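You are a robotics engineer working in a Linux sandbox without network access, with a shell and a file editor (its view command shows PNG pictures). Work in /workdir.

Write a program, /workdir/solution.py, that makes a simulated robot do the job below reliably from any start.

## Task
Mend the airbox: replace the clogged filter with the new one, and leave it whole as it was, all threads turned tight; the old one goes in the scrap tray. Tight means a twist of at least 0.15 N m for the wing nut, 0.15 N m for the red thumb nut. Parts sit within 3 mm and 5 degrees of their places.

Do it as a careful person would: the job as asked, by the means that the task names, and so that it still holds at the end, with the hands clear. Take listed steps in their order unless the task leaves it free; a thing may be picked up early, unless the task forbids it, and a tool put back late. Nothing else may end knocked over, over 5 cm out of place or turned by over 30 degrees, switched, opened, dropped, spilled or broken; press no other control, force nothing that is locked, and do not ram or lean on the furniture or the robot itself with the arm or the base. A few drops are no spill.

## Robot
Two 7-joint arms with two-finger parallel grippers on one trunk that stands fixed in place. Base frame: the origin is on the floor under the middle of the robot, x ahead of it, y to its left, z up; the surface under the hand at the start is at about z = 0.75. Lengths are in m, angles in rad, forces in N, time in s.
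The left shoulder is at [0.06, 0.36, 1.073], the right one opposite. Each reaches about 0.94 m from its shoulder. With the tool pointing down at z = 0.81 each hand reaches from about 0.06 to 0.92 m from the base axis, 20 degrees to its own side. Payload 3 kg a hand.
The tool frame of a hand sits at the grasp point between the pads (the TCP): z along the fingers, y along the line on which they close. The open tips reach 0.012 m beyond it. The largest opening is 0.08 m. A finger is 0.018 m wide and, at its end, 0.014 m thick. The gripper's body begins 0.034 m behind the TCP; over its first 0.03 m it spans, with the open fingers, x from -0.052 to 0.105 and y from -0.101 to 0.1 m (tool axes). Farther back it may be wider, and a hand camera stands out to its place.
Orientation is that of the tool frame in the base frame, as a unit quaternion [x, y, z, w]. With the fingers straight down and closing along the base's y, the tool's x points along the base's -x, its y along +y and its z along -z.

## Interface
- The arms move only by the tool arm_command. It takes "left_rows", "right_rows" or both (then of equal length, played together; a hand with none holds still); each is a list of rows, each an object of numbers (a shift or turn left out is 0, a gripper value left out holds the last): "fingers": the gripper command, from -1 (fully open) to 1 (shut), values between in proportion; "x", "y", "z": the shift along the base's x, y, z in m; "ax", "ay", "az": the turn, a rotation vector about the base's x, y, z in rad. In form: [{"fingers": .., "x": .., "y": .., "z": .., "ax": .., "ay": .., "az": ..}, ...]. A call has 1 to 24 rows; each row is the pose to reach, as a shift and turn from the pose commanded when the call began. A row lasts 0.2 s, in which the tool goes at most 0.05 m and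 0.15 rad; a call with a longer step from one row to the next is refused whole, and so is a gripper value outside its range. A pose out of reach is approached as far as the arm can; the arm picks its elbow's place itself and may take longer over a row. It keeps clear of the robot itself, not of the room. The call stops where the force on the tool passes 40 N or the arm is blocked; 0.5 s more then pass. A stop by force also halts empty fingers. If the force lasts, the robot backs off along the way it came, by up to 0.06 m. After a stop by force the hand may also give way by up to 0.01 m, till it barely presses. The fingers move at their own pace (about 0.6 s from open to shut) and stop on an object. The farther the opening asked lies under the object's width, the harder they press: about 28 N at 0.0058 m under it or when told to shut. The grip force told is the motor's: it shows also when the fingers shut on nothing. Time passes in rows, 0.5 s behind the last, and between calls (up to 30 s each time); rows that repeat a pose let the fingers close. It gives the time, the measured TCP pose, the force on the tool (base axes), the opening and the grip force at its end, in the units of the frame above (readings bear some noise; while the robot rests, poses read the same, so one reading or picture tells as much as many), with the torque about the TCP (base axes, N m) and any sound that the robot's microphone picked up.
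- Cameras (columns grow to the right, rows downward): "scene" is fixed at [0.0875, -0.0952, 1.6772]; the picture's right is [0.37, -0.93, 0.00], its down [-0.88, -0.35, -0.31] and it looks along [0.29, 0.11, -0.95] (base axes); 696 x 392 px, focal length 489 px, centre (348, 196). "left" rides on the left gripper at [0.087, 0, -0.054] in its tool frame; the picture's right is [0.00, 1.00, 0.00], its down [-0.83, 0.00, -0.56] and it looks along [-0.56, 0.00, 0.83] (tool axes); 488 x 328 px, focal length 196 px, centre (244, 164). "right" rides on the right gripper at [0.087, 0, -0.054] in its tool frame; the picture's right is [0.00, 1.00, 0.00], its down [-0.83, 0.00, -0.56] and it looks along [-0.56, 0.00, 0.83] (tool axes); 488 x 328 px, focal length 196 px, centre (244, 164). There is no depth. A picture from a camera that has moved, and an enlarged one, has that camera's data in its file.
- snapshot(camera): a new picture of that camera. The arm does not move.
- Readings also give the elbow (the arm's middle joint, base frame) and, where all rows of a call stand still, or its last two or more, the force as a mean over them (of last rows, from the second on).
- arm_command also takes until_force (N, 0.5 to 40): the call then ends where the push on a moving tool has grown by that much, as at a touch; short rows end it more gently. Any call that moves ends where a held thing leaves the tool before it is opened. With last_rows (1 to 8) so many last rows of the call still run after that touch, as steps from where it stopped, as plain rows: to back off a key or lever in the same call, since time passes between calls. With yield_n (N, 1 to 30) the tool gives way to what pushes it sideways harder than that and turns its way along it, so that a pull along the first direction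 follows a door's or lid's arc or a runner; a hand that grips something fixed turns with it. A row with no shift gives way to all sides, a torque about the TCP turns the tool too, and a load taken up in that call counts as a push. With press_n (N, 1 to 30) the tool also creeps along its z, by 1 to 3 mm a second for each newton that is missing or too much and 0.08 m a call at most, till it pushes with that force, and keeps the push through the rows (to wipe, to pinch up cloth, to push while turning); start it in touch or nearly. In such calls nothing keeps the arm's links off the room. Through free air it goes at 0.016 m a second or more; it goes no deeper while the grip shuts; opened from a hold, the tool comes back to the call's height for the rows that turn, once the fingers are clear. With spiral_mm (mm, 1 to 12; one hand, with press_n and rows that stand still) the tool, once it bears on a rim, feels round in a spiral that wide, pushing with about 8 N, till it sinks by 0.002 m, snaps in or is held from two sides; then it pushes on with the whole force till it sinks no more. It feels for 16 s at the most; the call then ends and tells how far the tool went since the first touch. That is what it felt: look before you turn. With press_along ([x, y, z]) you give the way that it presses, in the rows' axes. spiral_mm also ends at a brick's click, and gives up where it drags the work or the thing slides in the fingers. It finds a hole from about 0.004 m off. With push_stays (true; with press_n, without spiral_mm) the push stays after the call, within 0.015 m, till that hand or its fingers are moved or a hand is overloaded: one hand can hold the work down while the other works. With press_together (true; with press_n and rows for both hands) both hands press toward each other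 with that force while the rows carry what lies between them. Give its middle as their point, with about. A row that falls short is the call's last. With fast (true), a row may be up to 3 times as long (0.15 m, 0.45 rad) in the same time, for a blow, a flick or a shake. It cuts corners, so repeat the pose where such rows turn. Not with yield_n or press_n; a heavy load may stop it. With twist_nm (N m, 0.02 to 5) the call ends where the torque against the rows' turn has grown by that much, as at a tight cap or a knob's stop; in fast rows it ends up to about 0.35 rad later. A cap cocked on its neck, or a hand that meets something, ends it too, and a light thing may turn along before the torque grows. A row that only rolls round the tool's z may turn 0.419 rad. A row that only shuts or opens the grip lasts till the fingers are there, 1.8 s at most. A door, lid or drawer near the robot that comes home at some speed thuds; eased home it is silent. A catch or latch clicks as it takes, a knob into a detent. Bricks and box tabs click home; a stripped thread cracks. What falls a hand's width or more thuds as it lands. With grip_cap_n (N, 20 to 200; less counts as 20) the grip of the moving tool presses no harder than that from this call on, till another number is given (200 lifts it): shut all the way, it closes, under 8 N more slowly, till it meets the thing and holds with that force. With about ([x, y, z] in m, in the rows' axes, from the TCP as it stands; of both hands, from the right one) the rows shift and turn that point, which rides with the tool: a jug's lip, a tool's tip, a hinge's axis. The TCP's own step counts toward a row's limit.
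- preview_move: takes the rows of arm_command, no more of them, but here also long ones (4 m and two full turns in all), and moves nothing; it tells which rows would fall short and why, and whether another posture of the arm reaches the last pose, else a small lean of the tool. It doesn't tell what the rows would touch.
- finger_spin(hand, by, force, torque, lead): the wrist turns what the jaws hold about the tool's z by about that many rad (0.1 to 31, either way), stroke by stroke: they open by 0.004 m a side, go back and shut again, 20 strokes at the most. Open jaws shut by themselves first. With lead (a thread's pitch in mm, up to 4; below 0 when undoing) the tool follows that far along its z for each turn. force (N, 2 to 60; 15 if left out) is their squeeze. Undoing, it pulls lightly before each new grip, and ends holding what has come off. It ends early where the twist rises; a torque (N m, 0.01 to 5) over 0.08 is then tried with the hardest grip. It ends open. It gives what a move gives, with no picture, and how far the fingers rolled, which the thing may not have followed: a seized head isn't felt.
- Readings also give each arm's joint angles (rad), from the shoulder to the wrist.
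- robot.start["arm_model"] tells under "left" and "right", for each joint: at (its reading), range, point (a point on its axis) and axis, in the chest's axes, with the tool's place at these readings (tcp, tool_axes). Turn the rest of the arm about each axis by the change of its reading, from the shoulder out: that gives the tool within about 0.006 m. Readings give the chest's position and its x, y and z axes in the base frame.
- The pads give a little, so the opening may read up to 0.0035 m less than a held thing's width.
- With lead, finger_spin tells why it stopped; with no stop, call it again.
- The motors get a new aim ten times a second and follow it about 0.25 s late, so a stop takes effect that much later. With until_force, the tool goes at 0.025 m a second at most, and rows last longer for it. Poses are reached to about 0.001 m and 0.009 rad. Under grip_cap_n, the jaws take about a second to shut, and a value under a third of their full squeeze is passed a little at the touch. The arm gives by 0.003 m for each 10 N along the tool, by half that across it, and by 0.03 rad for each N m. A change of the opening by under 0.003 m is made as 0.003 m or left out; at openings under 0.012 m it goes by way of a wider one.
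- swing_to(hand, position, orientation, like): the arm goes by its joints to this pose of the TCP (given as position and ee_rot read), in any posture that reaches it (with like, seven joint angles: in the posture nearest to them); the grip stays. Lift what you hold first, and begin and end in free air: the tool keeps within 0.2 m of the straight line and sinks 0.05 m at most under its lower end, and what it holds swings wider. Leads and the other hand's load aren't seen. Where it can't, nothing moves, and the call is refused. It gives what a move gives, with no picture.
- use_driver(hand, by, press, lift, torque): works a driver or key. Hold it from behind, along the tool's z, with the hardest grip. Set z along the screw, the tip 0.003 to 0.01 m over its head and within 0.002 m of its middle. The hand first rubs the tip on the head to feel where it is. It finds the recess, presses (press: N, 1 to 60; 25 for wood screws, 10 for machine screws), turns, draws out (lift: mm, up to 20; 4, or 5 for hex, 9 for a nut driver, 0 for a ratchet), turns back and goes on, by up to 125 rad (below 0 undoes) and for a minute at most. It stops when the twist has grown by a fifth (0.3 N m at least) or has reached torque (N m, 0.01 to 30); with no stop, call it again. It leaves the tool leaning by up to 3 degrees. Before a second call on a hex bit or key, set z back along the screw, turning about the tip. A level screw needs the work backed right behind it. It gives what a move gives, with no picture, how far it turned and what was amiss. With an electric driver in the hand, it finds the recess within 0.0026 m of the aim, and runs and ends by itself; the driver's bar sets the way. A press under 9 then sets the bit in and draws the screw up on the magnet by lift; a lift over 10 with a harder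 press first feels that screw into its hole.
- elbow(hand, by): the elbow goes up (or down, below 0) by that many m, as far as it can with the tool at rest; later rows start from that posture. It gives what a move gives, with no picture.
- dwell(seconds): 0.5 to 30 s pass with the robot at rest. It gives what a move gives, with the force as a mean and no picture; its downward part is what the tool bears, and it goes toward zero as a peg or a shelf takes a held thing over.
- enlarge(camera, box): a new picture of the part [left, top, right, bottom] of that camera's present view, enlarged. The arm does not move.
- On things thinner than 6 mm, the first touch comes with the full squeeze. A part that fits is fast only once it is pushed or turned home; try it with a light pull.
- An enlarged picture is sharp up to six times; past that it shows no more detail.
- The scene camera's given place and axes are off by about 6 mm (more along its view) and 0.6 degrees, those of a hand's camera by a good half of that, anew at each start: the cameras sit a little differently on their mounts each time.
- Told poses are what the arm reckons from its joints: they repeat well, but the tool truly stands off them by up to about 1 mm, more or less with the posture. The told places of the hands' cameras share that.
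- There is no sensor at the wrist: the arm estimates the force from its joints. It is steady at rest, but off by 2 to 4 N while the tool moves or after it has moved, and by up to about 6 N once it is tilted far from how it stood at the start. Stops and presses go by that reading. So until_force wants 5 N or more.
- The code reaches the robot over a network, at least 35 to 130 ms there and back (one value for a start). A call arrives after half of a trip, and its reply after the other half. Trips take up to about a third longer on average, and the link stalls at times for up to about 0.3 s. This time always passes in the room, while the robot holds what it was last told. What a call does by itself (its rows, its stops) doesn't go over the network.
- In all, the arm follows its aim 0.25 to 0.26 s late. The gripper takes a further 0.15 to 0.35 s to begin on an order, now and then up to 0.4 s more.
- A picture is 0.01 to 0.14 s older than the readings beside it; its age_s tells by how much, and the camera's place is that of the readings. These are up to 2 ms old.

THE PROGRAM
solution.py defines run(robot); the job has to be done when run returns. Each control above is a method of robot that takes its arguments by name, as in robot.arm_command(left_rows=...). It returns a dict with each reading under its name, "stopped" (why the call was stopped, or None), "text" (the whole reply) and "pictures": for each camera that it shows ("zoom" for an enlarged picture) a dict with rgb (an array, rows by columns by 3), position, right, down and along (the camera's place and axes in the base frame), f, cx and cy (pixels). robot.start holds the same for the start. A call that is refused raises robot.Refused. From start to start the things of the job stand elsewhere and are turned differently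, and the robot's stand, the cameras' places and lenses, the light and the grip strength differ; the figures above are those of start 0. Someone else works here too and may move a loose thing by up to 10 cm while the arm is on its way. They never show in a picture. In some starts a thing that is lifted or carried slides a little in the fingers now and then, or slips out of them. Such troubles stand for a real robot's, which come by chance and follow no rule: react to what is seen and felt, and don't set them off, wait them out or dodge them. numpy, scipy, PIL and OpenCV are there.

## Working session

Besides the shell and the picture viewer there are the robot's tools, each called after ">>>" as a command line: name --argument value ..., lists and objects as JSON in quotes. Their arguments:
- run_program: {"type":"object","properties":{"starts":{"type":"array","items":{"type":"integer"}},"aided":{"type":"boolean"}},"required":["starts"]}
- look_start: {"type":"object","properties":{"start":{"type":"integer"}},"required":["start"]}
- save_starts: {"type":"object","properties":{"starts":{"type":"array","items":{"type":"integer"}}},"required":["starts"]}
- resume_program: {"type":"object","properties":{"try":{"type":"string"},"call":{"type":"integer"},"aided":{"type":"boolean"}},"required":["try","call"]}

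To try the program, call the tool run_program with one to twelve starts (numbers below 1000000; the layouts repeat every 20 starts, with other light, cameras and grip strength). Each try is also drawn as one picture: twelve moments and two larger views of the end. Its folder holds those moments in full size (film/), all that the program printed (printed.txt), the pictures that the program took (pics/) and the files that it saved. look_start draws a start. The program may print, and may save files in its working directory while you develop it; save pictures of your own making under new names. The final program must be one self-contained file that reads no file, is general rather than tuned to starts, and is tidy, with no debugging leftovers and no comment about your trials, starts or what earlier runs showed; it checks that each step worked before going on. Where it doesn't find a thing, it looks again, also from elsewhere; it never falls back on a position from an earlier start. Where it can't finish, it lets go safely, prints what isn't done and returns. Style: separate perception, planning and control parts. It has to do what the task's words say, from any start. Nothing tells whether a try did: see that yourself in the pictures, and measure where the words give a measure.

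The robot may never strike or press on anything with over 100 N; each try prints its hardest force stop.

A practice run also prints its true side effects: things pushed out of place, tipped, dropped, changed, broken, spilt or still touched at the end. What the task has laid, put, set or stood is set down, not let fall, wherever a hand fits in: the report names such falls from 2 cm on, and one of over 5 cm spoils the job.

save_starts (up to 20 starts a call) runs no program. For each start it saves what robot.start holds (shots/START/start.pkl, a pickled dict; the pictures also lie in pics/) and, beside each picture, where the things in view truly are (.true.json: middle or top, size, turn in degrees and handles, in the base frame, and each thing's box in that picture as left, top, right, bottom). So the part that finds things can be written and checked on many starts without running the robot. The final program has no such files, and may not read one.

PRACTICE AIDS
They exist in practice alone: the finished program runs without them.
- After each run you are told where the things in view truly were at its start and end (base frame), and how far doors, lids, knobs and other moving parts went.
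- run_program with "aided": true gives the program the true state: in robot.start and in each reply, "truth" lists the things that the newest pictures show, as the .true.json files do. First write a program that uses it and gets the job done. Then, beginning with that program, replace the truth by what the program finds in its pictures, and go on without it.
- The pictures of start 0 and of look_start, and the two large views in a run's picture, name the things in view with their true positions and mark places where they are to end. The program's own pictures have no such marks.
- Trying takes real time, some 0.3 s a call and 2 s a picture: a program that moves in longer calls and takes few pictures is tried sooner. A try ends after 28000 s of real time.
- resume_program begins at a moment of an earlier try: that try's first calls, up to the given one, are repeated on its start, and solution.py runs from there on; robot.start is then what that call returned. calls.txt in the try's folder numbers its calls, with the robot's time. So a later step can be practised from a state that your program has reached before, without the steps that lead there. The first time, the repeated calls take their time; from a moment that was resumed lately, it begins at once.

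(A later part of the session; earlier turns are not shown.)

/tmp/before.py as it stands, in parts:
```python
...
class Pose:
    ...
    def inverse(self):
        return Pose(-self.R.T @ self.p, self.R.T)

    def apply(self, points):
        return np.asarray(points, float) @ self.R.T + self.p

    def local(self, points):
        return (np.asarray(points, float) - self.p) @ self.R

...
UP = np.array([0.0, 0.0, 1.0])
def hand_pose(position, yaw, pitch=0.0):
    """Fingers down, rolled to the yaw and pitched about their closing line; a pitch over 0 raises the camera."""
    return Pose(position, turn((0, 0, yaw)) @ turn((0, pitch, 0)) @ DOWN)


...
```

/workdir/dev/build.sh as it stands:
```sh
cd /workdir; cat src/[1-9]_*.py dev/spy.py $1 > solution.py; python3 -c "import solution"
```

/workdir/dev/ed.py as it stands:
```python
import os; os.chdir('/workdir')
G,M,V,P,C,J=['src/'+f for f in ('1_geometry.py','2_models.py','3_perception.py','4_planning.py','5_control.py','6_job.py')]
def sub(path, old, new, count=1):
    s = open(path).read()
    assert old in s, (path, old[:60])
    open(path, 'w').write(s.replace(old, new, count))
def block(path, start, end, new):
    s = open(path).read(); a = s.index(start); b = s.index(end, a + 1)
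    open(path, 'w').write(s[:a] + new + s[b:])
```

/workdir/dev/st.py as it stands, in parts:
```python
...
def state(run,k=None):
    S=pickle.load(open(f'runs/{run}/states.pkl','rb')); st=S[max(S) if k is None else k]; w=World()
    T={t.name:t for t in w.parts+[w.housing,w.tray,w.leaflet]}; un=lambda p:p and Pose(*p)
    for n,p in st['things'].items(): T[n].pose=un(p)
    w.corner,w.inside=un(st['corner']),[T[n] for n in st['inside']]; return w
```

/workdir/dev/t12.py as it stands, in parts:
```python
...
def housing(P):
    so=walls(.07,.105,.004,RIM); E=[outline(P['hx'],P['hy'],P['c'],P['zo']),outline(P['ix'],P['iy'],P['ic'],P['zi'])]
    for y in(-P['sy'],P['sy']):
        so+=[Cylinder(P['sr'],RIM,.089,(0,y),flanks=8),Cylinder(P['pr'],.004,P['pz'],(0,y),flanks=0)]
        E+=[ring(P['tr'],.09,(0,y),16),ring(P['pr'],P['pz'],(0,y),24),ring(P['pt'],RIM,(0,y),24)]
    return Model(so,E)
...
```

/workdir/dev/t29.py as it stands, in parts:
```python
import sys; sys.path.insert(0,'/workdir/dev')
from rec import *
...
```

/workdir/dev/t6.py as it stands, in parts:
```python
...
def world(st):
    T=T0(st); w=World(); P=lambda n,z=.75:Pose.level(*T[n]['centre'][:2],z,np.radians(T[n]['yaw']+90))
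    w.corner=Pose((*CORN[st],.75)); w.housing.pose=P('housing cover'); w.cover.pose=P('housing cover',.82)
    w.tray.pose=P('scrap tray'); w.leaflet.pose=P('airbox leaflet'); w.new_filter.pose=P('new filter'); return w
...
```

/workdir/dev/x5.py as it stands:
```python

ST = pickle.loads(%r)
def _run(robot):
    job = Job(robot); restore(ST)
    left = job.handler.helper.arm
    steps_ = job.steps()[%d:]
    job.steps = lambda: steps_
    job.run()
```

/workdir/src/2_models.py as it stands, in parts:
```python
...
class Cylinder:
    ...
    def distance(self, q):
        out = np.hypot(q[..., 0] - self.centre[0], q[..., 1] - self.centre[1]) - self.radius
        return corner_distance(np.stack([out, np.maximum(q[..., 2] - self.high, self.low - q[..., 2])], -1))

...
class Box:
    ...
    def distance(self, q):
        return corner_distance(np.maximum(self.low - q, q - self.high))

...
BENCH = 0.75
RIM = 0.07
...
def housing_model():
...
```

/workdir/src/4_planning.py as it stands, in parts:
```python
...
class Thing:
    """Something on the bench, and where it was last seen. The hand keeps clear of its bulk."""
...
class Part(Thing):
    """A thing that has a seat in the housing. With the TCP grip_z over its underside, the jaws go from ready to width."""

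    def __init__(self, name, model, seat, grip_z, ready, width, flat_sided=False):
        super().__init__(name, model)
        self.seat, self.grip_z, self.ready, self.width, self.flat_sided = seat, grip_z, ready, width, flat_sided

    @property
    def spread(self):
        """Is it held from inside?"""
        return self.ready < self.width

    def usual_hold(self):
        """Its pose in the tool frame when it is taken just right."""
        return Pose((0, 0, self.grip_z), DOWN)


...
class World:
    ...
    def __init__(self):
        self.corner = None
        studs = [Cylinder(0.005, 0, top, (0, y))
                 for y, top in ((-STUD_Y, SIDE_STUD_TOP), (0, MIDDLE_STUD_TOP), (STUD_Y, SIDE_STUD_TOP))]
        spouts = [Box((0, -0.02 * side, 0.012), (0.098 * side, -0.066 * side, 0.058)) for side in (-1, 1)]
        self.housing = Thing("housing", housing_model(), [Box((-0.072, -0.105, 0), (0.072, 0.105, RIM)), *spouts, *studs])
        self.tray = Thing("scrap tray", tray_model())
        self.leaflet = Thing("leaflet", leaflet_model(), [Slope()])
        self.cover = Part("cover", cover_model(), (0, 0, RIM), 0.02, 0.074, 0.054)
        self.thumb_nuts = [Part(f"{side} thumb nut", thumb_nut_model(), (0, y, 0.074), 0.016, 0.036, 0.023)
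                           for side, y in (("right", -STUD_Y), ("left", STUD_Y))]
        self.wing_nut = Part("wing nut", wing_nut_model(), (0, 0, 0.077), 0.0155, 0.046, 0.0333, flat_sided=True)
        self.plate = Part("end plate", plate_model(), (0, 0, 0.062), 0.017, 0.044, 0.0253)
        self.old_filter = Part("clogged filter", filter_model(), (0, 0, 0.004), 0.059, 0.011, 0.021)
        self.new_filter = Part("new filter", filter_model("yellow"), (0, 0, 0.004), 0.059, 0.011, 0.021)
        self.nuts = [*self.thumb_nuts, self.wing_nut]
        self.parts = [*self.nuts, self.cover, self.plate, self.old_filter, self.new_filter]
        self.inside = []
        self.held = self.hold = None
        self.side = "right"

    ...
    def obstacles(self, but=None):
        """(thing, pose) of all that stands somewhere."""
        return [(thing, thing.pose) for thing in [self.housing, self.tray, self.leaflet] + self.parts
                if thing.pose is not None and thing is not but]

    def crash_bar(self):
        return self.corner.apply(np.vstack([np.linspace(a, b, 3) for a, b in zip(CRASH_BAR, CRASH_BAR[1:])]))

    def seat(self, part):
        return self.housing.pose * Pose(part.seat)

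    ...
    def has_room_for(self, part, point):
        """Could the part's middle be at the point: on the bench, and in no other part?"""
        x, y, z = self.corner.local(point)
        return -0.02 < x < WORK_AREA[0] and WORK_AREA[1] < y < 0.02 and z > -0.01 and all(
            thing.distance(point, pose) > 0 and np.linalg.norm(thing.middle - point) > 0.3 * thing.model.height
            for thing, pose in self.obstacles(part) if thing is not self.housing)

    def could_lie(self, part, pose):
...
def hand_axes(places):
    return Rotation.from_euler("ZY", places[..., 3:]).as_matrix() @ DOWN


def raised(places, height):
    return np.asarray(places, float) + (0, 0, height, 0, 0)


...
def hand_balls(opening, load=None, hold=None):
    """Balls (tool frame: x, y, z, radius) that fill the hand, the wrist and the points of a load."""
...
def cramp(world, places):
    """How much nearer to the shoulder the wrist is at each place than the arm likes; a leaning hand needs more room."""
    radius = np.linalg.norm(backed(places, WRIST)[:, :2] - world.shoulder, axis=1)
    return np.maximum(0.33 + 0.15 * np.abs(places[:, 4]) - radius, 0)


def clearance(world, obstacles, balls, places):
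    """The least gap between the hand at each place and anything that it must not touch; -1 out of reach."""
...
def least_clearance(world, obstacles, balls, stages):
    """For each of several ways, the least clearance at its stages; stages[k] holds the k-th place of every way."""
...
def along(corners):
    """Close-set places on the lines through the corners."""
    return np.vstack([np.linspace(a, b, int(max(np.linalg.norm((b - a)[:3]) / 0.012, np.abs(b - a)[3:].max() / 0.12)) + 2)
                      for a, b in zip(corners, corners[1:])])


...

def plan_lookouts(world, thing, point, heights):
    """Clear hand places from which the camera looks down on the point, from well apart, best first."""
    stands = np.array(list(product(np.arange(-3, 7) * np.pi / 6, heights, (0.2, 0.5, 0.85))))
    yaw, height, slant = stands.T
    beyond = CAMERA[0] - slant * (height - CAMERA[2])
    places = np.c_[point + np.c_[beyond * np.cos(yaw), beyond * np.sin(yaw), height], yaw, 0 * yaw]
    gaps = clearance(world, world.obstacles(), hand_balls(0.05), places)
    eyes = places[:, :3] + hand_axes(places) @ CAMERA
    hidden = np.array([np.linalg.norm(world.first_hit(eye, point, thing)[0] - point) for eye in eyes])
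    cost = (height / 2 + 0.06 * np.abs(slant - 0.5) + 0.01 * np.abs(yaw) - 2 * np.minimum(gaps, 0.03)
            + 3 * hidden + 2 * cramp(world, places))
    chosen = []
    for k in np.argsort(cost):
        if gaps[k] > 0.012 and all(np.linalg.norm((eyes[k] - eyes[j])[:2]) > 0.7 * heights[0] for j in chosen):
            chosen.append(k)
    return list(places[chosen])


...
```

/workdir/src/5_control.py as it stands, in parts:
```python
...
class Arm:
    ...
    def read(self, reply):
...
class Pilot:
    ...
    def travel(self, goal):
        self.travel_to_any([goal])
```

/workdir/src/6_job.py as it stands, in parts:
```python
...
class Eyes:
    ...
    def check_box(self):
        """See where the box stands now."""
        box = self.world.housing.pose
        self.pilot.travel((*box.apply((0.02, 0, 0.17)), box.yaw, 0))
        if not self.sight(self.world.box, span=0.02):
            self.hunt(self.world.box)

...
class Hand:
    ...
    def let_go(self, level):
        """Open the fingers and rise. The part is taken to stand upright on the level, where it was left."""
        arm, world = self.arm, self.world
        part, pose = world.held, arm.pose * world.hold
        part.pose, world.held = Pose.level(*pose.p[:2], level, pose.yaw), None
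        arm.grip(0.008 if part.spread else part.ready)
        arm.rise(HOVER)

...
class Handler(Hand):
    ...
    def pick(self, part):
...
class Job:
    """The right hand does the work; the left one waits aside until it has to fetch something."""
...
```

```bash
cd /workdir && cat dev/res.py dev/st.py dev/lg.sh; cat > /tmp/e.py <<'EOF'
import sys; sys.path.insert(0,'/workdir/dev')
from ed import *
sub(P, '''        """Could the part's middle be at the point: on the bench, and in no other part?"""
        x, y, z = self.corner.local(point)
''', '''        """Could the part's middle be at the point: on the bench, and in no part other than those that it encloses?"""
        x, y, z = self.corner.local(point)
        enclosing = [self.housing] + self.inside * (part is self.cover)
''')
sub(P, "            for thing, pose in self.obstacles(part) if thing is not self.housing)\n", "            for thing, pose in self.obstacles(part) if thing not in enclosing)\n")
sub(P, "        enclosing = [self.housing] + self.inside * (part is self.cover)\n", "        nested = [self.housing] + self.inside * (part is self.cover)\n")
sub(P, "if thing not in enclosing)", "if thing not in nested)")
sub(P, "and in no part other than those that it encloses?", "and in nothing but what it nests with?")
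EOF
python3 /tmp/e.py; grep -n "^STEP" runs/040_start106/log.txt | tr '\n' ' '; sed -n '/^STEP c[0-9]* 4/,/^STEP c[0-9]* 5/p' runs/040_start106/log.txt | tail -32 | cut -c1-170
```

```text
# build a solution that goes on from STEP k of a run: python3 dev/res.py 035_start90 12 [extra]
import sys,pickle,os
st=pickle.load(open(f'runs/{sys.argv[1]}/states.pkl','rb'))[int(sys.argv[2])]
open('/tmp/res.py','w').write(open('dev/x5.py').read()%(pickle.dumps(st),int(sys.argv[2])))
os.system('sh dev/build.sh "/tmp/res.py '+' '.join(sys.argv[3:])+'"'); print('call',st['n'])
from bundle import *; import pickle,time
np.set_printoptions(precision=3, suppress=True, linewidth=200)
def state(run,k=None):
    S=pickle.load(open(f'runs/{run}/states.pkl','rb')); st=S[max(S) if k is None else k]; w=World()
    T={t.name:t for t in w.parts+[w.housing,w.tray,w.leaflet]}; un=lambda p:p and Pose(*p)
    for n,p in st['things'].items(): T[n].pose=un(p)
    w.corner,w.inside=un(st['corner']),[T[n] for n in st['inside']]; return w
# usage: lg.sh run from to
awk -v a=$2 -v b=$3 '{ if (match($0,/(^  |[A-Za-z] )c[0-9]+/)) { s=substr($0,RSTART,RLENGTH); sub(/.*c/,"",s); n=s+0 } if (n>=a && n<=b) print }' runs/$1/log.txt | sed -E "s/\{'hand'.*\} p/SWING p/; s/\{'until_force': ([0-9]+)\}/uf\1/; s/ Mz[-0-9.]+//; s/STOP row ([0-9]+) : /STOP\1 /; s/force on tool changed by as much.*/touch/; s/, /,/g" | cut -c1-${4:-165}
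1:STEP c0 0 18:STEP c28 1 81:STEP c94 2 143:STEP c159 3 167:STEP c183 4 235:STEP c255 5 259:STEP c279 6 288:STEP c308 7 314:STEP c335 8 346:STEP c368 9 470:STEP c478 10 497:STEP c506 11 624:STEP c622 12   c219 t448 n9  p[0.3663, -0.0793, 0.9199] y-0.18 F[0.5, -0.6, -1.6] Mz0.1 w0.0461 g0.1 q-0.2,1.0  
  c220 t450 n0 {'hand': 'right', 'by': 0.3} p[0.3658, -0.0787, 0.92] y-0.18 F[0.0, -0.8, -0.7] Mz0.09 w0.0461 g0.1 q-0.2,0.6  
sight c223 housing at[0.3465, -0.0755, 0.75] yaw-9.4 err[0.35 0.22 0.  ] tyaw-10.0 tilt0 0.6984
  c224 t454 n7  p[0.3561, -0.0779, 0.9204] y0.73 F[1.1, -0.9, -1.9] Mz0.11 w0.0461 g0.1 q-0.2,0.5  
  c225 t456 n7  p[0.3467, -0.0759, 0.9201] y1.63 F[1.2, -0.7, -1.0] Mz-0.03 w0.0461 g0.0 q-0.2,0.4  
  c226 t457 n2  p[0.3462, -0.0754, 0.8873] y1.63 F[-0.5, -1.3, -0.7] Mz0.18 w0.0461 g0.0 q-0.1,0.4  
  c229 t459 n4  p[0.3465, -0.0756, 0.8877] y0.05 F[1.0, 0.1, 0.9] Mz0.07 w0.0461 g0.1 q-0.1,0.5  
rise c231 wing nut at[0.3471, -0.0753, 0.8335] yaw-110.3 err[0.07 0.72 0.48] tyaw71.0 tilt0 0.6680 0.0065
  c232 t462 n1  p[0.3467, -0.0757, 0.8941] y0.06 F[-0.7, -0.4, -0.5] Mz0.12 w0.0461 g0.1 q-0.1,0.5  
  c233 t464 n3  p[0.3469, -0.0754, 0.8941] y1.22 F[0.4, 0.5, -0.4] Mz0.09 w0.0461 g0.1 q-0.1,0.4  
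sight c235 wing nut at[0.3471, -0.0756, 0.8335] yaw-108.9 err[0.1  0.37 0.48] tyaw71.0 tilt0 0.7354
  c236 t466 n1  p[0.3469, -0.0755, 0.894] y1.24 F[0.2, 0.2, -1.4] Mz0.1 w0.0461 g0.0 q-0.1,0.4  
grip c236 wing nut [0.347, -0.076, 0.849, 1.241, 0.0]
  c237 t467 n5 {'until_force': 8} p[0.3469, -0.0754, 0.8712] y1.24 F[0.4, -0.6, 0.8] Mz0.13 w0.0461 g0.1 q-0.0,0.4  
  c238 t469 n6 {'until_force': 8} p[0.347, -0.076, 0.8486] y1.24 F[0.7, -0.5, 0.3] Mz0.14 w0.0461 g0.1 q0.1,0.4  
  c239 t471 n1  p[0.3469, -0.076, 0.8487] y1.24 F[0.7, -0.6, 0.1] Mz0.15 w0.0333 g31.8 q0.1,0.4  
  c240 t472 n3  p[0.3471, -0.0763, 0.8738] y1.24 F[0.2, 0.0, -1.7] Mz0.0 w0.0333 g32.2 q-0.0,0.4  
  c241 t475 n7  p[0.3134, 0.0801, 0.8736] y0.36 F[0.2, -1.5, -0.8] Mz0.04 w0.0333 g32.5 q0.2,0.4  
  c242 t477 n7  p[0.281, 0.2355, 0.8734] y-0.53 F[-0.4, -0.5, -1.1] Mz0.09 w0.0333 g32.0 q0.5,0.3  
  c243 t478 n0 {'hand': 'right', 'by': 0.3} p[0.281, 0.2356, 0.8736] y-0.53 F[-0.2, -0.3, -1.0] Mz0.13 w0.0333 g32.5 q0.5,0.3  
  c244 t479 n3  p[0.2811, 0.2353, 0.8095] y-0.53 F[0.3, -0.8, -1.2] Mz0.08 w0.0333 g32.1 q0.7,0.3  
  c245 t480 n0 {'hand': 'right', 'by': 0.3} p[0.2812, 0.2351, 0.8099] y-0.53 F[0.3, -0.7, -1.3] Mz0.08 w0.0333 g31.9 q0.7,0.3  
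hold c247 wing nut at[0.2817, 0.2354, 0.7945] yaw150.9 err[-0.32  0.35  0.51] tyaw-31.0 tilt1 0.7667 p[-0.32  0.47 15.39] r[ -0.04   0.   178.72]
  c248 t482 n1  p[0.2808, 0.2353, 0.8006] y-0.53 F[1.2, 0.3, -0.2] Mz0.13 w0.0333 g32.3 q0.7,0.2  
  c249 t483 n0 {'hand': 'right', 'by': 0.3} p[0.2811, 0.235, 0.8003] y-0.53 F[1.0, 0.5, -0.5] Mz0.14 w0.0333 g32.2 q0.7,0.2  
  c250 t485 n7 {'until_force': 7} p[0.2805, 0.235, 0.7694] y-0.53 F[0.3, -0.3, 1.1] Mz0.02 w0.0333 g31.7 q0.7,0.2  
  c251 t486 n7 {'until_force': 6} p[0.2804, 0.2353, 0.7662] y-0.53 F[-0.3, 0.6, 0.6] Mz0.0 w0.0333 g31.5 q0.7,0.2 STOP row 6 : force on tool changed by as much as was ask
down c251 wing nut 0.0011 [0.28, 0.235, 0.766, -0.53, 0.0] 0.0035
  c252 t488 n1  p[0.2806, 0.2352, 0.7662] y-0.53 F[-0.3, 0.5, 0.4] Mz0.04 w0.0464 g0.1 q0.7,0.2  
  c253 t489 n4  p[0.2805, 0.2348, 0.8113] y-0.53 F[0.3, -0.9, -0.6] Mz0.07 w0.0464 g0.0 q0.6,0.2  
sight c255 wing nut at[0.281, 0.2352, 0.75] yaw149.7 err[0.01 1.23 0.  ] tyaw-31.0 tilt0 0.8294
STEP c255 5
```

```bash
cd /workdir && cat dev/x5.py; cat > dev/x6.py <<'EOF'

# ---- dev: put the wing nut into the housing, then empty the housing
def _steps(self):
    w, h, arm = self.world, self.handler, self.handler.arm
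    def drop_in():
        h.pick(w.wing_nut)
        h.pilot.travel((*w.housing.pose.apply((-0.035, 0.07, 0.115)), w.housing.pose.yaw, 0))
        h.let_go(BENCH); w.wing_nut.pose = None
        h.eyes.check_box()
    return [("drop", drop_in), ("plate", partial(self.take_off, w.plate)), ("filter", partial(self.scrap, w.old_filter)), ("look", h.eyes.check_box), ("end", lambda: None)]
Job.steps = _steps
EOF
```

```text
ST = pickle.loads(%r)
def _run(robot):
    job = Job(robot); restore(ST)
    left = job.handler.helper.arm
    steps_ = job.steps()[%d:]
    job.steps = lambda: steps_
    job.run()
```

```bash
cd /workdir && python3 - <<'EOF'
s=open('dev/x6.py').read().replace('return [("drop"','return [None] * 5 + [("drop"')
open('dev/x6.py','w').write(s)
EOF
python3 dev/res.py 040_start106 5 dev/x6.py
```

```text
call 255
```

>>> resume_program --try "040_start106" --call 255 --aided true

```text
start 106: the program ran to its end; ended at 578 s after 71 calls; force stops 0; side effects: none; picture: runs/043_start106/film.png
truly, at the start (base frame, m): air filter housing middle [0.358, -0.081, 0.795], turned -100.0 degrees; new filter middle [0.355, -0.277, 0.779], turned -106.0 degrees; housing cover middle [0.344, -0.078, 0.836], turned -100.0 degrees; red thumb nut middle [0.359, 0.0, 0.833], turned -100.0 degrees; red thumb nut middle [0.33, -0.157, 0.833], turned -100.0 degrees; scrap tray top [0.391, 0.166, 0.754], turned -86.0 degrees; airbox leaflet middle [0.608, -0.136, 0.883], turned -93.0 degrees; scrap tray middle [0.391, 0.166, 0.765], turned -86.0 degrees
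truly, at the end (base frame, m): air filter housing middle [0.361, -0.077, 0.795], turned -100.0 degrees; new filter middle [0.355, -0.277, 0.779], turned -106.0 degrees; filter end plate middle [0.536, 0.204, 0.757], turned -90.0 degrees; housing cover middle [0.4, -0.44, 0.766], turned -135.0 degrees; wing nut middle [0.324, -0.001, 0.762], turned -99.0 degrees; red thumb nut middle [0.28, 0.16, 0.759], turned 137.0 degrees; red thumb nut middle [0.505, 0.116, 0.759], turned 111.0 degrees; clogged filter middle [0.393, 0.167, 0.783], turned -90.0 degrees; scrap tray top [0.391, 0.166, 0.754], turned -86.0 degrees
The airbox is mended.
cpu 6
```

```bash
cd /workdir && cat > /tmp/e.py <<'EOF'
import sys; sys.path.insert(0,'/workdir/dev')
from ed import *
sub(P, '''    """A thing that has a seat in the housing. With the TCP grip_z over its underside, the jaws go from ready to width."""

    def __init__(self, name, model, seat, grip_z, ready, width, flat_sided=False):
        super().__init__(name, model)
''', '''    """A piece of the airbox, with its seat in the housing. With the TCP grip_z over its underside, the jaws go from ready to width."""

    def __init__(self, name, model, seat, grip_z, ready, width, flat_sided=False, bulk=None):
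        super().__init__(name, model, bulk)
''')
sub(P, '''    """A piece of the airbox, with its seat in the housing. With the TCP grip_z over its underside, the jaws go from ready to width."""
''', '''    """A piece of the airbox, and its seat. With the TCP grip_z over its underside, the jaws go from ready to width."""
''')
sub(P, '''        self.housing = Thing("housing", housing_model(), [Box((-0.072, -0.105, 0), (0.072, 0.105, RIM)), *spouts, *studs])
''', '''        self.housing = Part("housing", housing_model(), (0, 0, 0), 0.064, 0.024, 0.004,
                            bulk=[Box((-0.072, -0.105, 0), (0.072, 0.105, RIM)), *spouts, *studs])
''')
sub(P, '''def plan_lookouts(''', '''def plan_pouring(world, tipping):
    """How to empty the housing by tipping it through that angle, held by a long wall, over a free patch of the bench.

    Gives the grip, the hand's places from there to the end of the tipping, and the point under the lower rim; or None.
    """
    housing, obstacles, options = world.housing, world.obstacles(but=world.housing), []
    box, lean = housing.pose, 0.5
    shell = np.vstack([np.linspace(solid.hull[:4], solid.hull[4:], 4).reshape(-1, 3) for solid in housing.bulk[:3]])
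    spots = np.array(list(product(np.arange(0.1, 0.36, 0.03), np.arange(-0.8, -0.09, 0.03), np.arange(1, 8) * np.pi / 6)))
    points, yaws = world.corner.apply(spots * (1, 1, 0)), spots[:, 2]
    room = np.min([thing.distance(points + 0.002 * UP, pose) for thing, pose in world.obstacles()]
                  + [spots[:, 0] - 0.05, -spots[:, 1] - 0.05, cKDTree(world.crash_bar()[:, :2]).query(points[:, :2])[0] - 0.12], axis=0)
    for side in (-1, 1):
        grip = np.r_[box.apply((side * 0.068, 0, housing.grip_z)), box.yaw + np.pi / 2, lean]
        hold = hand_pose(grip[:3], *grip[3:]).inverse() * box
        balls = np.vstack([hand_balls(housing.ready), np.c_[hold.apply(shell), np.zeros(len(shell))]])
        tipped = np.c_[points, yaws, np.full(len(yaws), lean - tipping)]
        tipped[:, :3] -= hand_axes(tipped) @ hold.apply((0, -0.105, RIM))
        tipped[:, 2] = grip[2] + 0.08
        cost = 0.1 * np.linalg.norm(points - box.p, axis=1) - np.minimum(room, 0.12) + 2 * cramp(world, tipped)
        cost += 0.01 * np.abs(yaws - grip[3]) + (clearance(world, obstacles, balls, tipped) < 0.01)
        for k in np.argsort(cost)[:60]:
            way = [raised(grip, 0.08), np.r_[tipped[k, :4], lean], tipped[k]]
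            if (room[k] > 0.03 and clearance(world, obstacles, hand_balls(housing.ready), grip[None])[0] > 0.004
                    and clearance(world, obstacles, balls, along(way)).min() > 0.008):
                options.append((cost[k], grip, way, points[k]))
                break
    return min(options, key=lambda option: option[0])[1:] if options else None


def plan_lookouts(''')
EOF
python3 /tmp/e.py; sh dev/build.sh; cat dev/bundle.py; cat > /tmp/t.py <<'EOF'
import sys; sys.path.insert(0,'/workdir/dev'); sys.path.insert(0,'/workdir')
from st import *
w=state('043_start106'); t=time.time(); r=plan_pouring(w,2.2); print(time.time()-t, r)
import glob
for d in sorted(glob.glob('runs/040_start*'))+sorted(glob.glob('runs/035_start*')):
    try: w=state(d[5:],7)
    except KeyError: continue
    w.wing_nut.pose=None; t=time.time(); r=plan_pouring(w,2.2)
    print(d[5:], '%.1f'%(time.time()-t), r and (w.housing.pose.local(r[0][:3])[0].round(2), r[1][2], r[2][:2], w.corner.local(r[2])[:2]))
EOF
python3 /tmp/t.py
```

```text
import sys,glob; sys.path.insert(0,'/workdir/dev')
from io_ import *; from percept import *; from viz import *
MOUNT=Pose((0.0866,0,-0.0536),np.array([[0,1,0],[-0.8259,0,-0.5638],[-0.5638,0,0.8259]]).T)
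def mk(p,err=None,w=0.08):
    v=View(load(p),err); v.tool=v.told*MOUNT.inverse(); v.blockers=[(fingers_model(w),v.tool)]; v.riders=list(v.blockers); return v
def bundle(views,scene,P,free,rounds=((0.002,0.0015,0.001),(0.0007,0.0005,0.0004,0.0003),(0.0003,0.0002,0.0002))):
    """scene(P,i,view)->[(model,pose)]; P has ex,ey,ez,rx,ry,rz,fs"""
    f0=[v.f for v in views]
    def setcam(P):
        e=Pose((P['ex'],P['ey'],P['ez']),turn((P['rx'],P['ry'],P['rz'])))
        for v,f in zip(views,f0): v.pose=v.told*e; v.f=f*(1+P.get('fs',0))
    def alle(m,p,v): return joined([m.edges]+[f for s in m.solids for f in s.flanks(p.local(v.pose.p))])
    for rs in rounds:
        setcam(P); masks=[]
        for i,v in enumerate(views):
            items=scene(P,i,v); mm=[]
            for m,p in items:
                pts,_=alle(m,p,v); w=p.apply(pts); k=v.shows(w)&~m.hides(p,w,v.pose.p,-0.0003)
                for o,q in items+v.blockers:
                    if o is not m: k&=~o.hides(q,w,v.pose.p,0.0004 if (o,q) in v.blockers else -0.0002)
                mm.append(k)
            masks.append(mm)
        def place(x):
            Q=dict(P); 
            for n,d in zip(free,x): Q[n]+=d
            setcam(Q); out=[]
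            for i,v in enumerate(views):
                for (m,p),k in zip(scene(Q,i,v),masks[i]):
                    pts,t=alle(m,p,v)
                    if len(k)==len(pts) and k.sum()>3: out.append((v,p.apply(pts[k]),t[k]@p.R.T))
            return out
        x=solve_edges(place,len(free),rs)
        for n,d in zip(free,x): P[n]+=d
    setcam(P); return P
def show(P,free): print(' '.join(f'{n}={P[n]*1000:.2f}' for n in free))
def drawall(v,items,S=1):
    keep=v.blockers; v.blockers=keep+items; im=draw(v,items,S); v.blockers=keep; return im
CAM=['ex','ey','ez','rx','ry','rz']
0.6825516223907471 None
040_start100 0.8 None
040_start101 0.2 (np.float64(-0.07), array([ 0.42 ,  0.015,  0.894,  2.094, -1.7  ]), array([0.45 , 0.098]), array([ 0.22, -0.2 ]))
040_start102 0.2 (np.float64(0.07), array([ 0.597, -0.007,  0.894,  1.571, -1.7  ]), array([0.529, 0.05 ]), array([ 0.25, -0.2 ]))
040_start103 0.4 (np.float64(-0.07), array([ 0.358,  0.113,  0.894,  2.094, -1.7  ]), array([0.388, 0.197]), array([ 0.16, -0.2 ]))
040_start104 0.3 (np.float64(-0.07), array([ 0.562,  0.06 ,  0.894,  1.571, -1.7  ]), array([0.63 , 0.117]), array([ 0.25, -0.23]))
040_start105 0.7 None
040_start106 0.7 None
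040_start107 0.4 (np.float64(-0.07), array([ 0.349,  0.052,  0.894,  2.094, -1.7  ]), array([0.379, 0.135]), array([ 0.1 , -0.26]))
040_start108 0.2 (np.float64(0.07), array([ 0.618, -0.008,  0.894,  1.571, -1.7  ]), array([0.55 , 0.049]), array([ 0.22, -0.2 ]))
040_start109 0.5 (np.float64(-0.07), array([ 0.33 ,  0.068,  0.894,  2.094, -1.7  ]), array([0.36 , 0.151]), array([ 0.13, -0.2 ]))
040_start110 0.5 (np.float64(-0.07), array([ 0.3  ,  0.058,  0.894,  2.094, -1.7  ]), array([0.33 , 0.141]), array([ 0.1 , -0.26]))
040_start111 0.4 (np.float64(-0.07), array([ 0.542,  0.143,  0.894,  1.571, -1.7  ]), array([0.61, 0.2 ]), array([ 0.28, -0.2 ]))
035_start88 0.2 (np.float64(0.07), array([ 0.618, -0.011,  0.894,  1.571, -1.7  ]), array([0.55 , 0.046]), array([ 0.22, -0.2 ]))
035_start89 0.5 (np.float64(-0.07), array([ 0.33 ,  0.068,  0.894,  2.094, -1.7  ]), array([0.36 , 0.151]), array([ 0.13, -0.2 ]))
035_start90 0.5 (np.float64(-0.07), array([ 0.3  ,  0.059,  0.894,  2.094, -1.7  ]), array([0.331, 0.142]), array([ 0.1 , -0.26]))
035_start91 0.4 (np.float64(-0.07), array([ 0.542,  0.141,  0.894,  1.571, -1.7  ]), array([0.61 , 0.198]), array([ 0.28, -0.2 ]))
035_start92 0.2 (np.float64(-0.07), array([ 0.511,  0.008,  0.894,  1.571, -1.7  ]), array([0.579, 0.065]), array([ 0.25, -0.23]))
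035_start93 0.3 (np.float64(-0.07), array([ 0.541, -0.119,  0.894,  1.571, -1.7  ]), array([ 0.609, -0.062]), array([ 0.28, -0.26]))
035_start94 0.2 (np.float64(0.07), array([ 0.538, -0.009,  0.894,  1.571, -1.7  ]), array([0.47 , 0.048]), array([ 0.19, -0.2 ]))
035_start95 0.4 (np.float64(-0.07), array([ 0.561, -0.068,  0.894,  1.571, -1.7  ]), array([ 0.629, -0.011]), array([ 0.25, -0.26]))
035_start96 0.6 None
035_start97 0.7 None
035_start98 0.4 (np.float64(0.07), array([ 0.568,  0.109,  0.894,  1.571, -1.7  ]), array([0.5  , 0.165]), array([ 0.22, -0.23]))
035_start99 0.4 (np.float64(-0.07), array([ 0.511, -0.205,  0.894,  1.571, -1.7  ]), array([ 0.579, -0.148]), array([ 0.25, -0.35]))
```

```bash
cd /workdir && cat > /tmp/e.py <<'EOF'
import sys; sys.path.insert(0,'/workdir/dev')
from ed import *
block(P, 'def plan_pouring(', 'def plan_lookouts(', '''def plan_pouring(world, tipping):
    """How to empty the housing by tipping it through that angle, held by a long wall, over a free patch of the bench.

    Gives the grip, the hand's places from there to the end of the tipping, and the point under the lower rim; or None.
    """
    housing, obstacles, lean, options = world.housing, world.obstacles(but=world.housing), 0.5, []
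    shell = np.vstack([np.linspace(solid.hull[:4], solid.hull[4:], 4).reshape(-1, 3) for solid in housing.bulk[:3]])
    x, y, yaws = np.array(list(product(np.arange(0.08, 0.36, 0.03), np.arange(-0.8, -0.08, 0.03), np.arange(1, 8) * np.pi / 6))).T
    points = world.corner.apply(np.c_[x, y, np.full(len(x), 0.002)])
    room = np.min([thing.distance(points, pose) for thing, pose in world.obstacles()]
                  + [x - 0.04, -y - 0.04, cKDTree(world.crash_bar()[:, :2]).query(points[:, :2])[0] - 0.12], axis=0)
    points, yaws, room = points[room > 0.02], yaws[room > 0.02], room[room > 0.02]
    for side, lift in product((-1, 1), (0.08, 0.11, 0.14)):
        grip = np.r_[housing.pose.apply((side * 0.068, 0, housing.grip_z)), housing.pose.yaw + np.pi / 2, lean]
        hand, hold = hand_balls(housing.ready), hand_pose(grip[:3], *grip[3:]).inverse() * housing.pose
        laden = np.vstack([hand, np.c_[hold.apply(shell), np.zeros(len(shell))]])
        tipped = np.c_[points, yaws, np.full(len(yaws), lean - tipping)]
        tipped[:, :3] -= hand_axes(tipped) @ hold.apply((0, -0.105, RIM))
        tipped[:, 2] = grip[2] + lift
        cost = (lift + 0.1 * np.linalg.norm(points - housing.pose.p, axis=1) + 0.01 * np.abs(yaws - grip[3])
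                - np.minimum(room, 0.12) + 2 * cramp(world, tipped))
        clear = least_clearance(world, obstacles, laden, [tipped + (0, 0, 0, 0, back) for back in (0, 1, tipping)]) > 0.01
        for k in [k for k in np.argsort(cost) if clear[k]][:30]:
            way = [raised(grip, lift), np.r_[tipped[k, :4], lean], tipped[k]]
            if min(clearance(world, obstacles, hand, grip[None])[0], clearance(world, obstacles, laden, along(way)).min()) > 0.005:
                options.append((cost[k], grip, way, points[k]))
                break
    return min(options, key=lambda option: option[0])[1:] if options else None


''')
EOF
python3 /tmp/e.py; sh dev/build.sh; python3 /tmp/t.py | sed 's/np.float64//; s/array//g'
```

```text
0.2018122673034668 (([ 0.414, -0.085,  0.814,  1.406,  0.5  ]), [([ 0.414, -0.085,  0.954,  1.406,  0.5  ]), ([0.356, 0.153, 0.954, 3.665, 0.5  ]), ([ 0.356,  0.153,  0.954,  3.665, -1.7  ])], ([0.341, 0.066, 0.752]))
040_start100 0.2 ((0.07), ([ 0.528,  0.038,  0.954,  1.571, -1.7  ]), ([0.46 , 0.095]), ([ 0.23, -0.2 ]))
040_start101 0.3 ((0.07), ([ 0.326,  0.185,  0.954,  3.665, -1.7  ]), ([0.31 , 0.098]), ([ 0.08, -0.2 ]))
040_start102 0.4 ((0.07), ([ 0.607,  0.053,  0.924,  1.571, -1.7  ]), ([0.539, 0.11 ]), ([ 0.26, -0.14]))
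040_start103 0.2 ((-0.07), ([ 0.368,  0.113,  0.894,  2.094, -1.7  ]), ([0.398, 0.197]), ([ 0.17, -0.2 ]))
040_start104 0.3 ((0.07), ([ 0.648,  0.06 ,  0.894,  1.571, -1.7  ]), ([0.58 , 0.117]), ([ 0.2 , -0.23]))
040_start105 0.2 ((-0.07), ([ 0.581, -0.258,  0.954,  1.047, -1.7  ]), ([ 0.669, -0.243]), ([ 0.29, -0.59]))
040_start106 0.2 ((0.07), ([ 0.356,  0.153,  0.954,  3.665, -1.7  ]), ([0.341, 0.066]), ([ 0.11, -0.23]))
040_start107 0.2 ((-0.07), ([ 0.479,  0.052,  0.924,  2.094, -1.7  ]), ([0.509, 0.135]), ([ 0.23, -0.26]))
040_start108 0.3 ((0.07), ([ 0.628, -0.008,  0.894,  1.571, -1.7  ]), ([0.56 , 0.049]), ([ 0.23, -0.2 ]))
040_start109 0.3 ((0.07), ([ 0.367,  0.219,  0.954,  3.142, -1.7  ]), ([0.31 , 0.151]), ([ 0.08, -0.2 ]))
040_start110 0.2 ((-0.07), ([ 0.31 ,  0.208,  0.954,  2.094, -1.7  ]), ([0.34 , 0.291]), ([ 0.11, -0.11]))
040_start111 0.2 ((-0.07), ([ 0.552,  0.143,  0.894,  1.571, -1.7  ]), ([0.62, 0.2 ]), ([ 0.29, -0.2 ]))
035_start88 0.3 ((0.07), ([ 0.628, -0.011,  0.894,  1.571, -1.7  ]), ([0.56 , 0.046]), ([ 0.23, -0.2 ]))
035_start89 0.3 ((0.07), ([ 0.367,  0.219,  0.954,  3.142, -1.7  ]), ([0.31 , 0.151]), ([ 0.08, -0.2 ]))
035_start90 0.2 ((-0.07), ([ 0.31 ,  0.209,  0.954,  2.094, -1.7  ]), ([0.341, 0.292]), ([ 0.11, -0.11]))
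035_start91 0.2 ((-0.07), ([ 0.552,  0.141,  0.894,  1.571, -1.7  ]), ([0.62 , 0.198]), ([ 0.29, -0.2 ]))
035_start92 0.3 ((0.07), ([ 0.496,  0.049,  0.894,  2.094, -1.7  ]), ([0.409, 0.065]), ([ 0.08, -0.23]))
035_start93 0.3 ((0.07), ([ 0.657, -0.089,  0.924,  1.571, -1.7  ]), ([ 0.589, -0.032]), ([ 0.26, -0.23]))
035_start94 0.2 ((0.07), ([ 0.406,  0.105,  0.954,  3.665, -1.7  ]), ([0.39 , 0.018]), ([ 0.11, -0.23]))
035_start95 0.2 ((0.07), ([ 0.647, -0.038,  0.894,  1.571, -1.7  ]), ([0.579, 0.019]), ([ 0.2 , -0.23]))
035_start96 0.3 ((0.07), ([ 0.373,  0.153,  0.954,  3.665, -1.7  ]), ([0.358, 0.066]), ([ 0.08, -0.23]))
035_start97 0.2 ((-0.07), ([ 0.37 ,  0.182,  0.954,  2.094, -1.7  ]), ([0.401, 0.265]), ([ 0.17, -0.08]))
035_start98 0.2 ((0.07), ([ 0.548,  0.109,  0.894,  1.571, -1.7  ]), ([0.48 , 0.165]), ([ 0.2 , -0.23]))
035_start99 0.3 ((0.07), ([ 0.627, -0.115,  0.924,  1.571, -1.7  ]), ([ 0.559, -0.058]), ([ 0.23, -0.26]))
```

```bash
cd /workdir; wc -l src/*
```

```text
    77 src/1_geometry.py
   234 src/2_models.py
   428 src/3_perception.py
   534 src/4_planning.py
   241 src/5_control.py
   771 src/6_job.py
  2285 total
```

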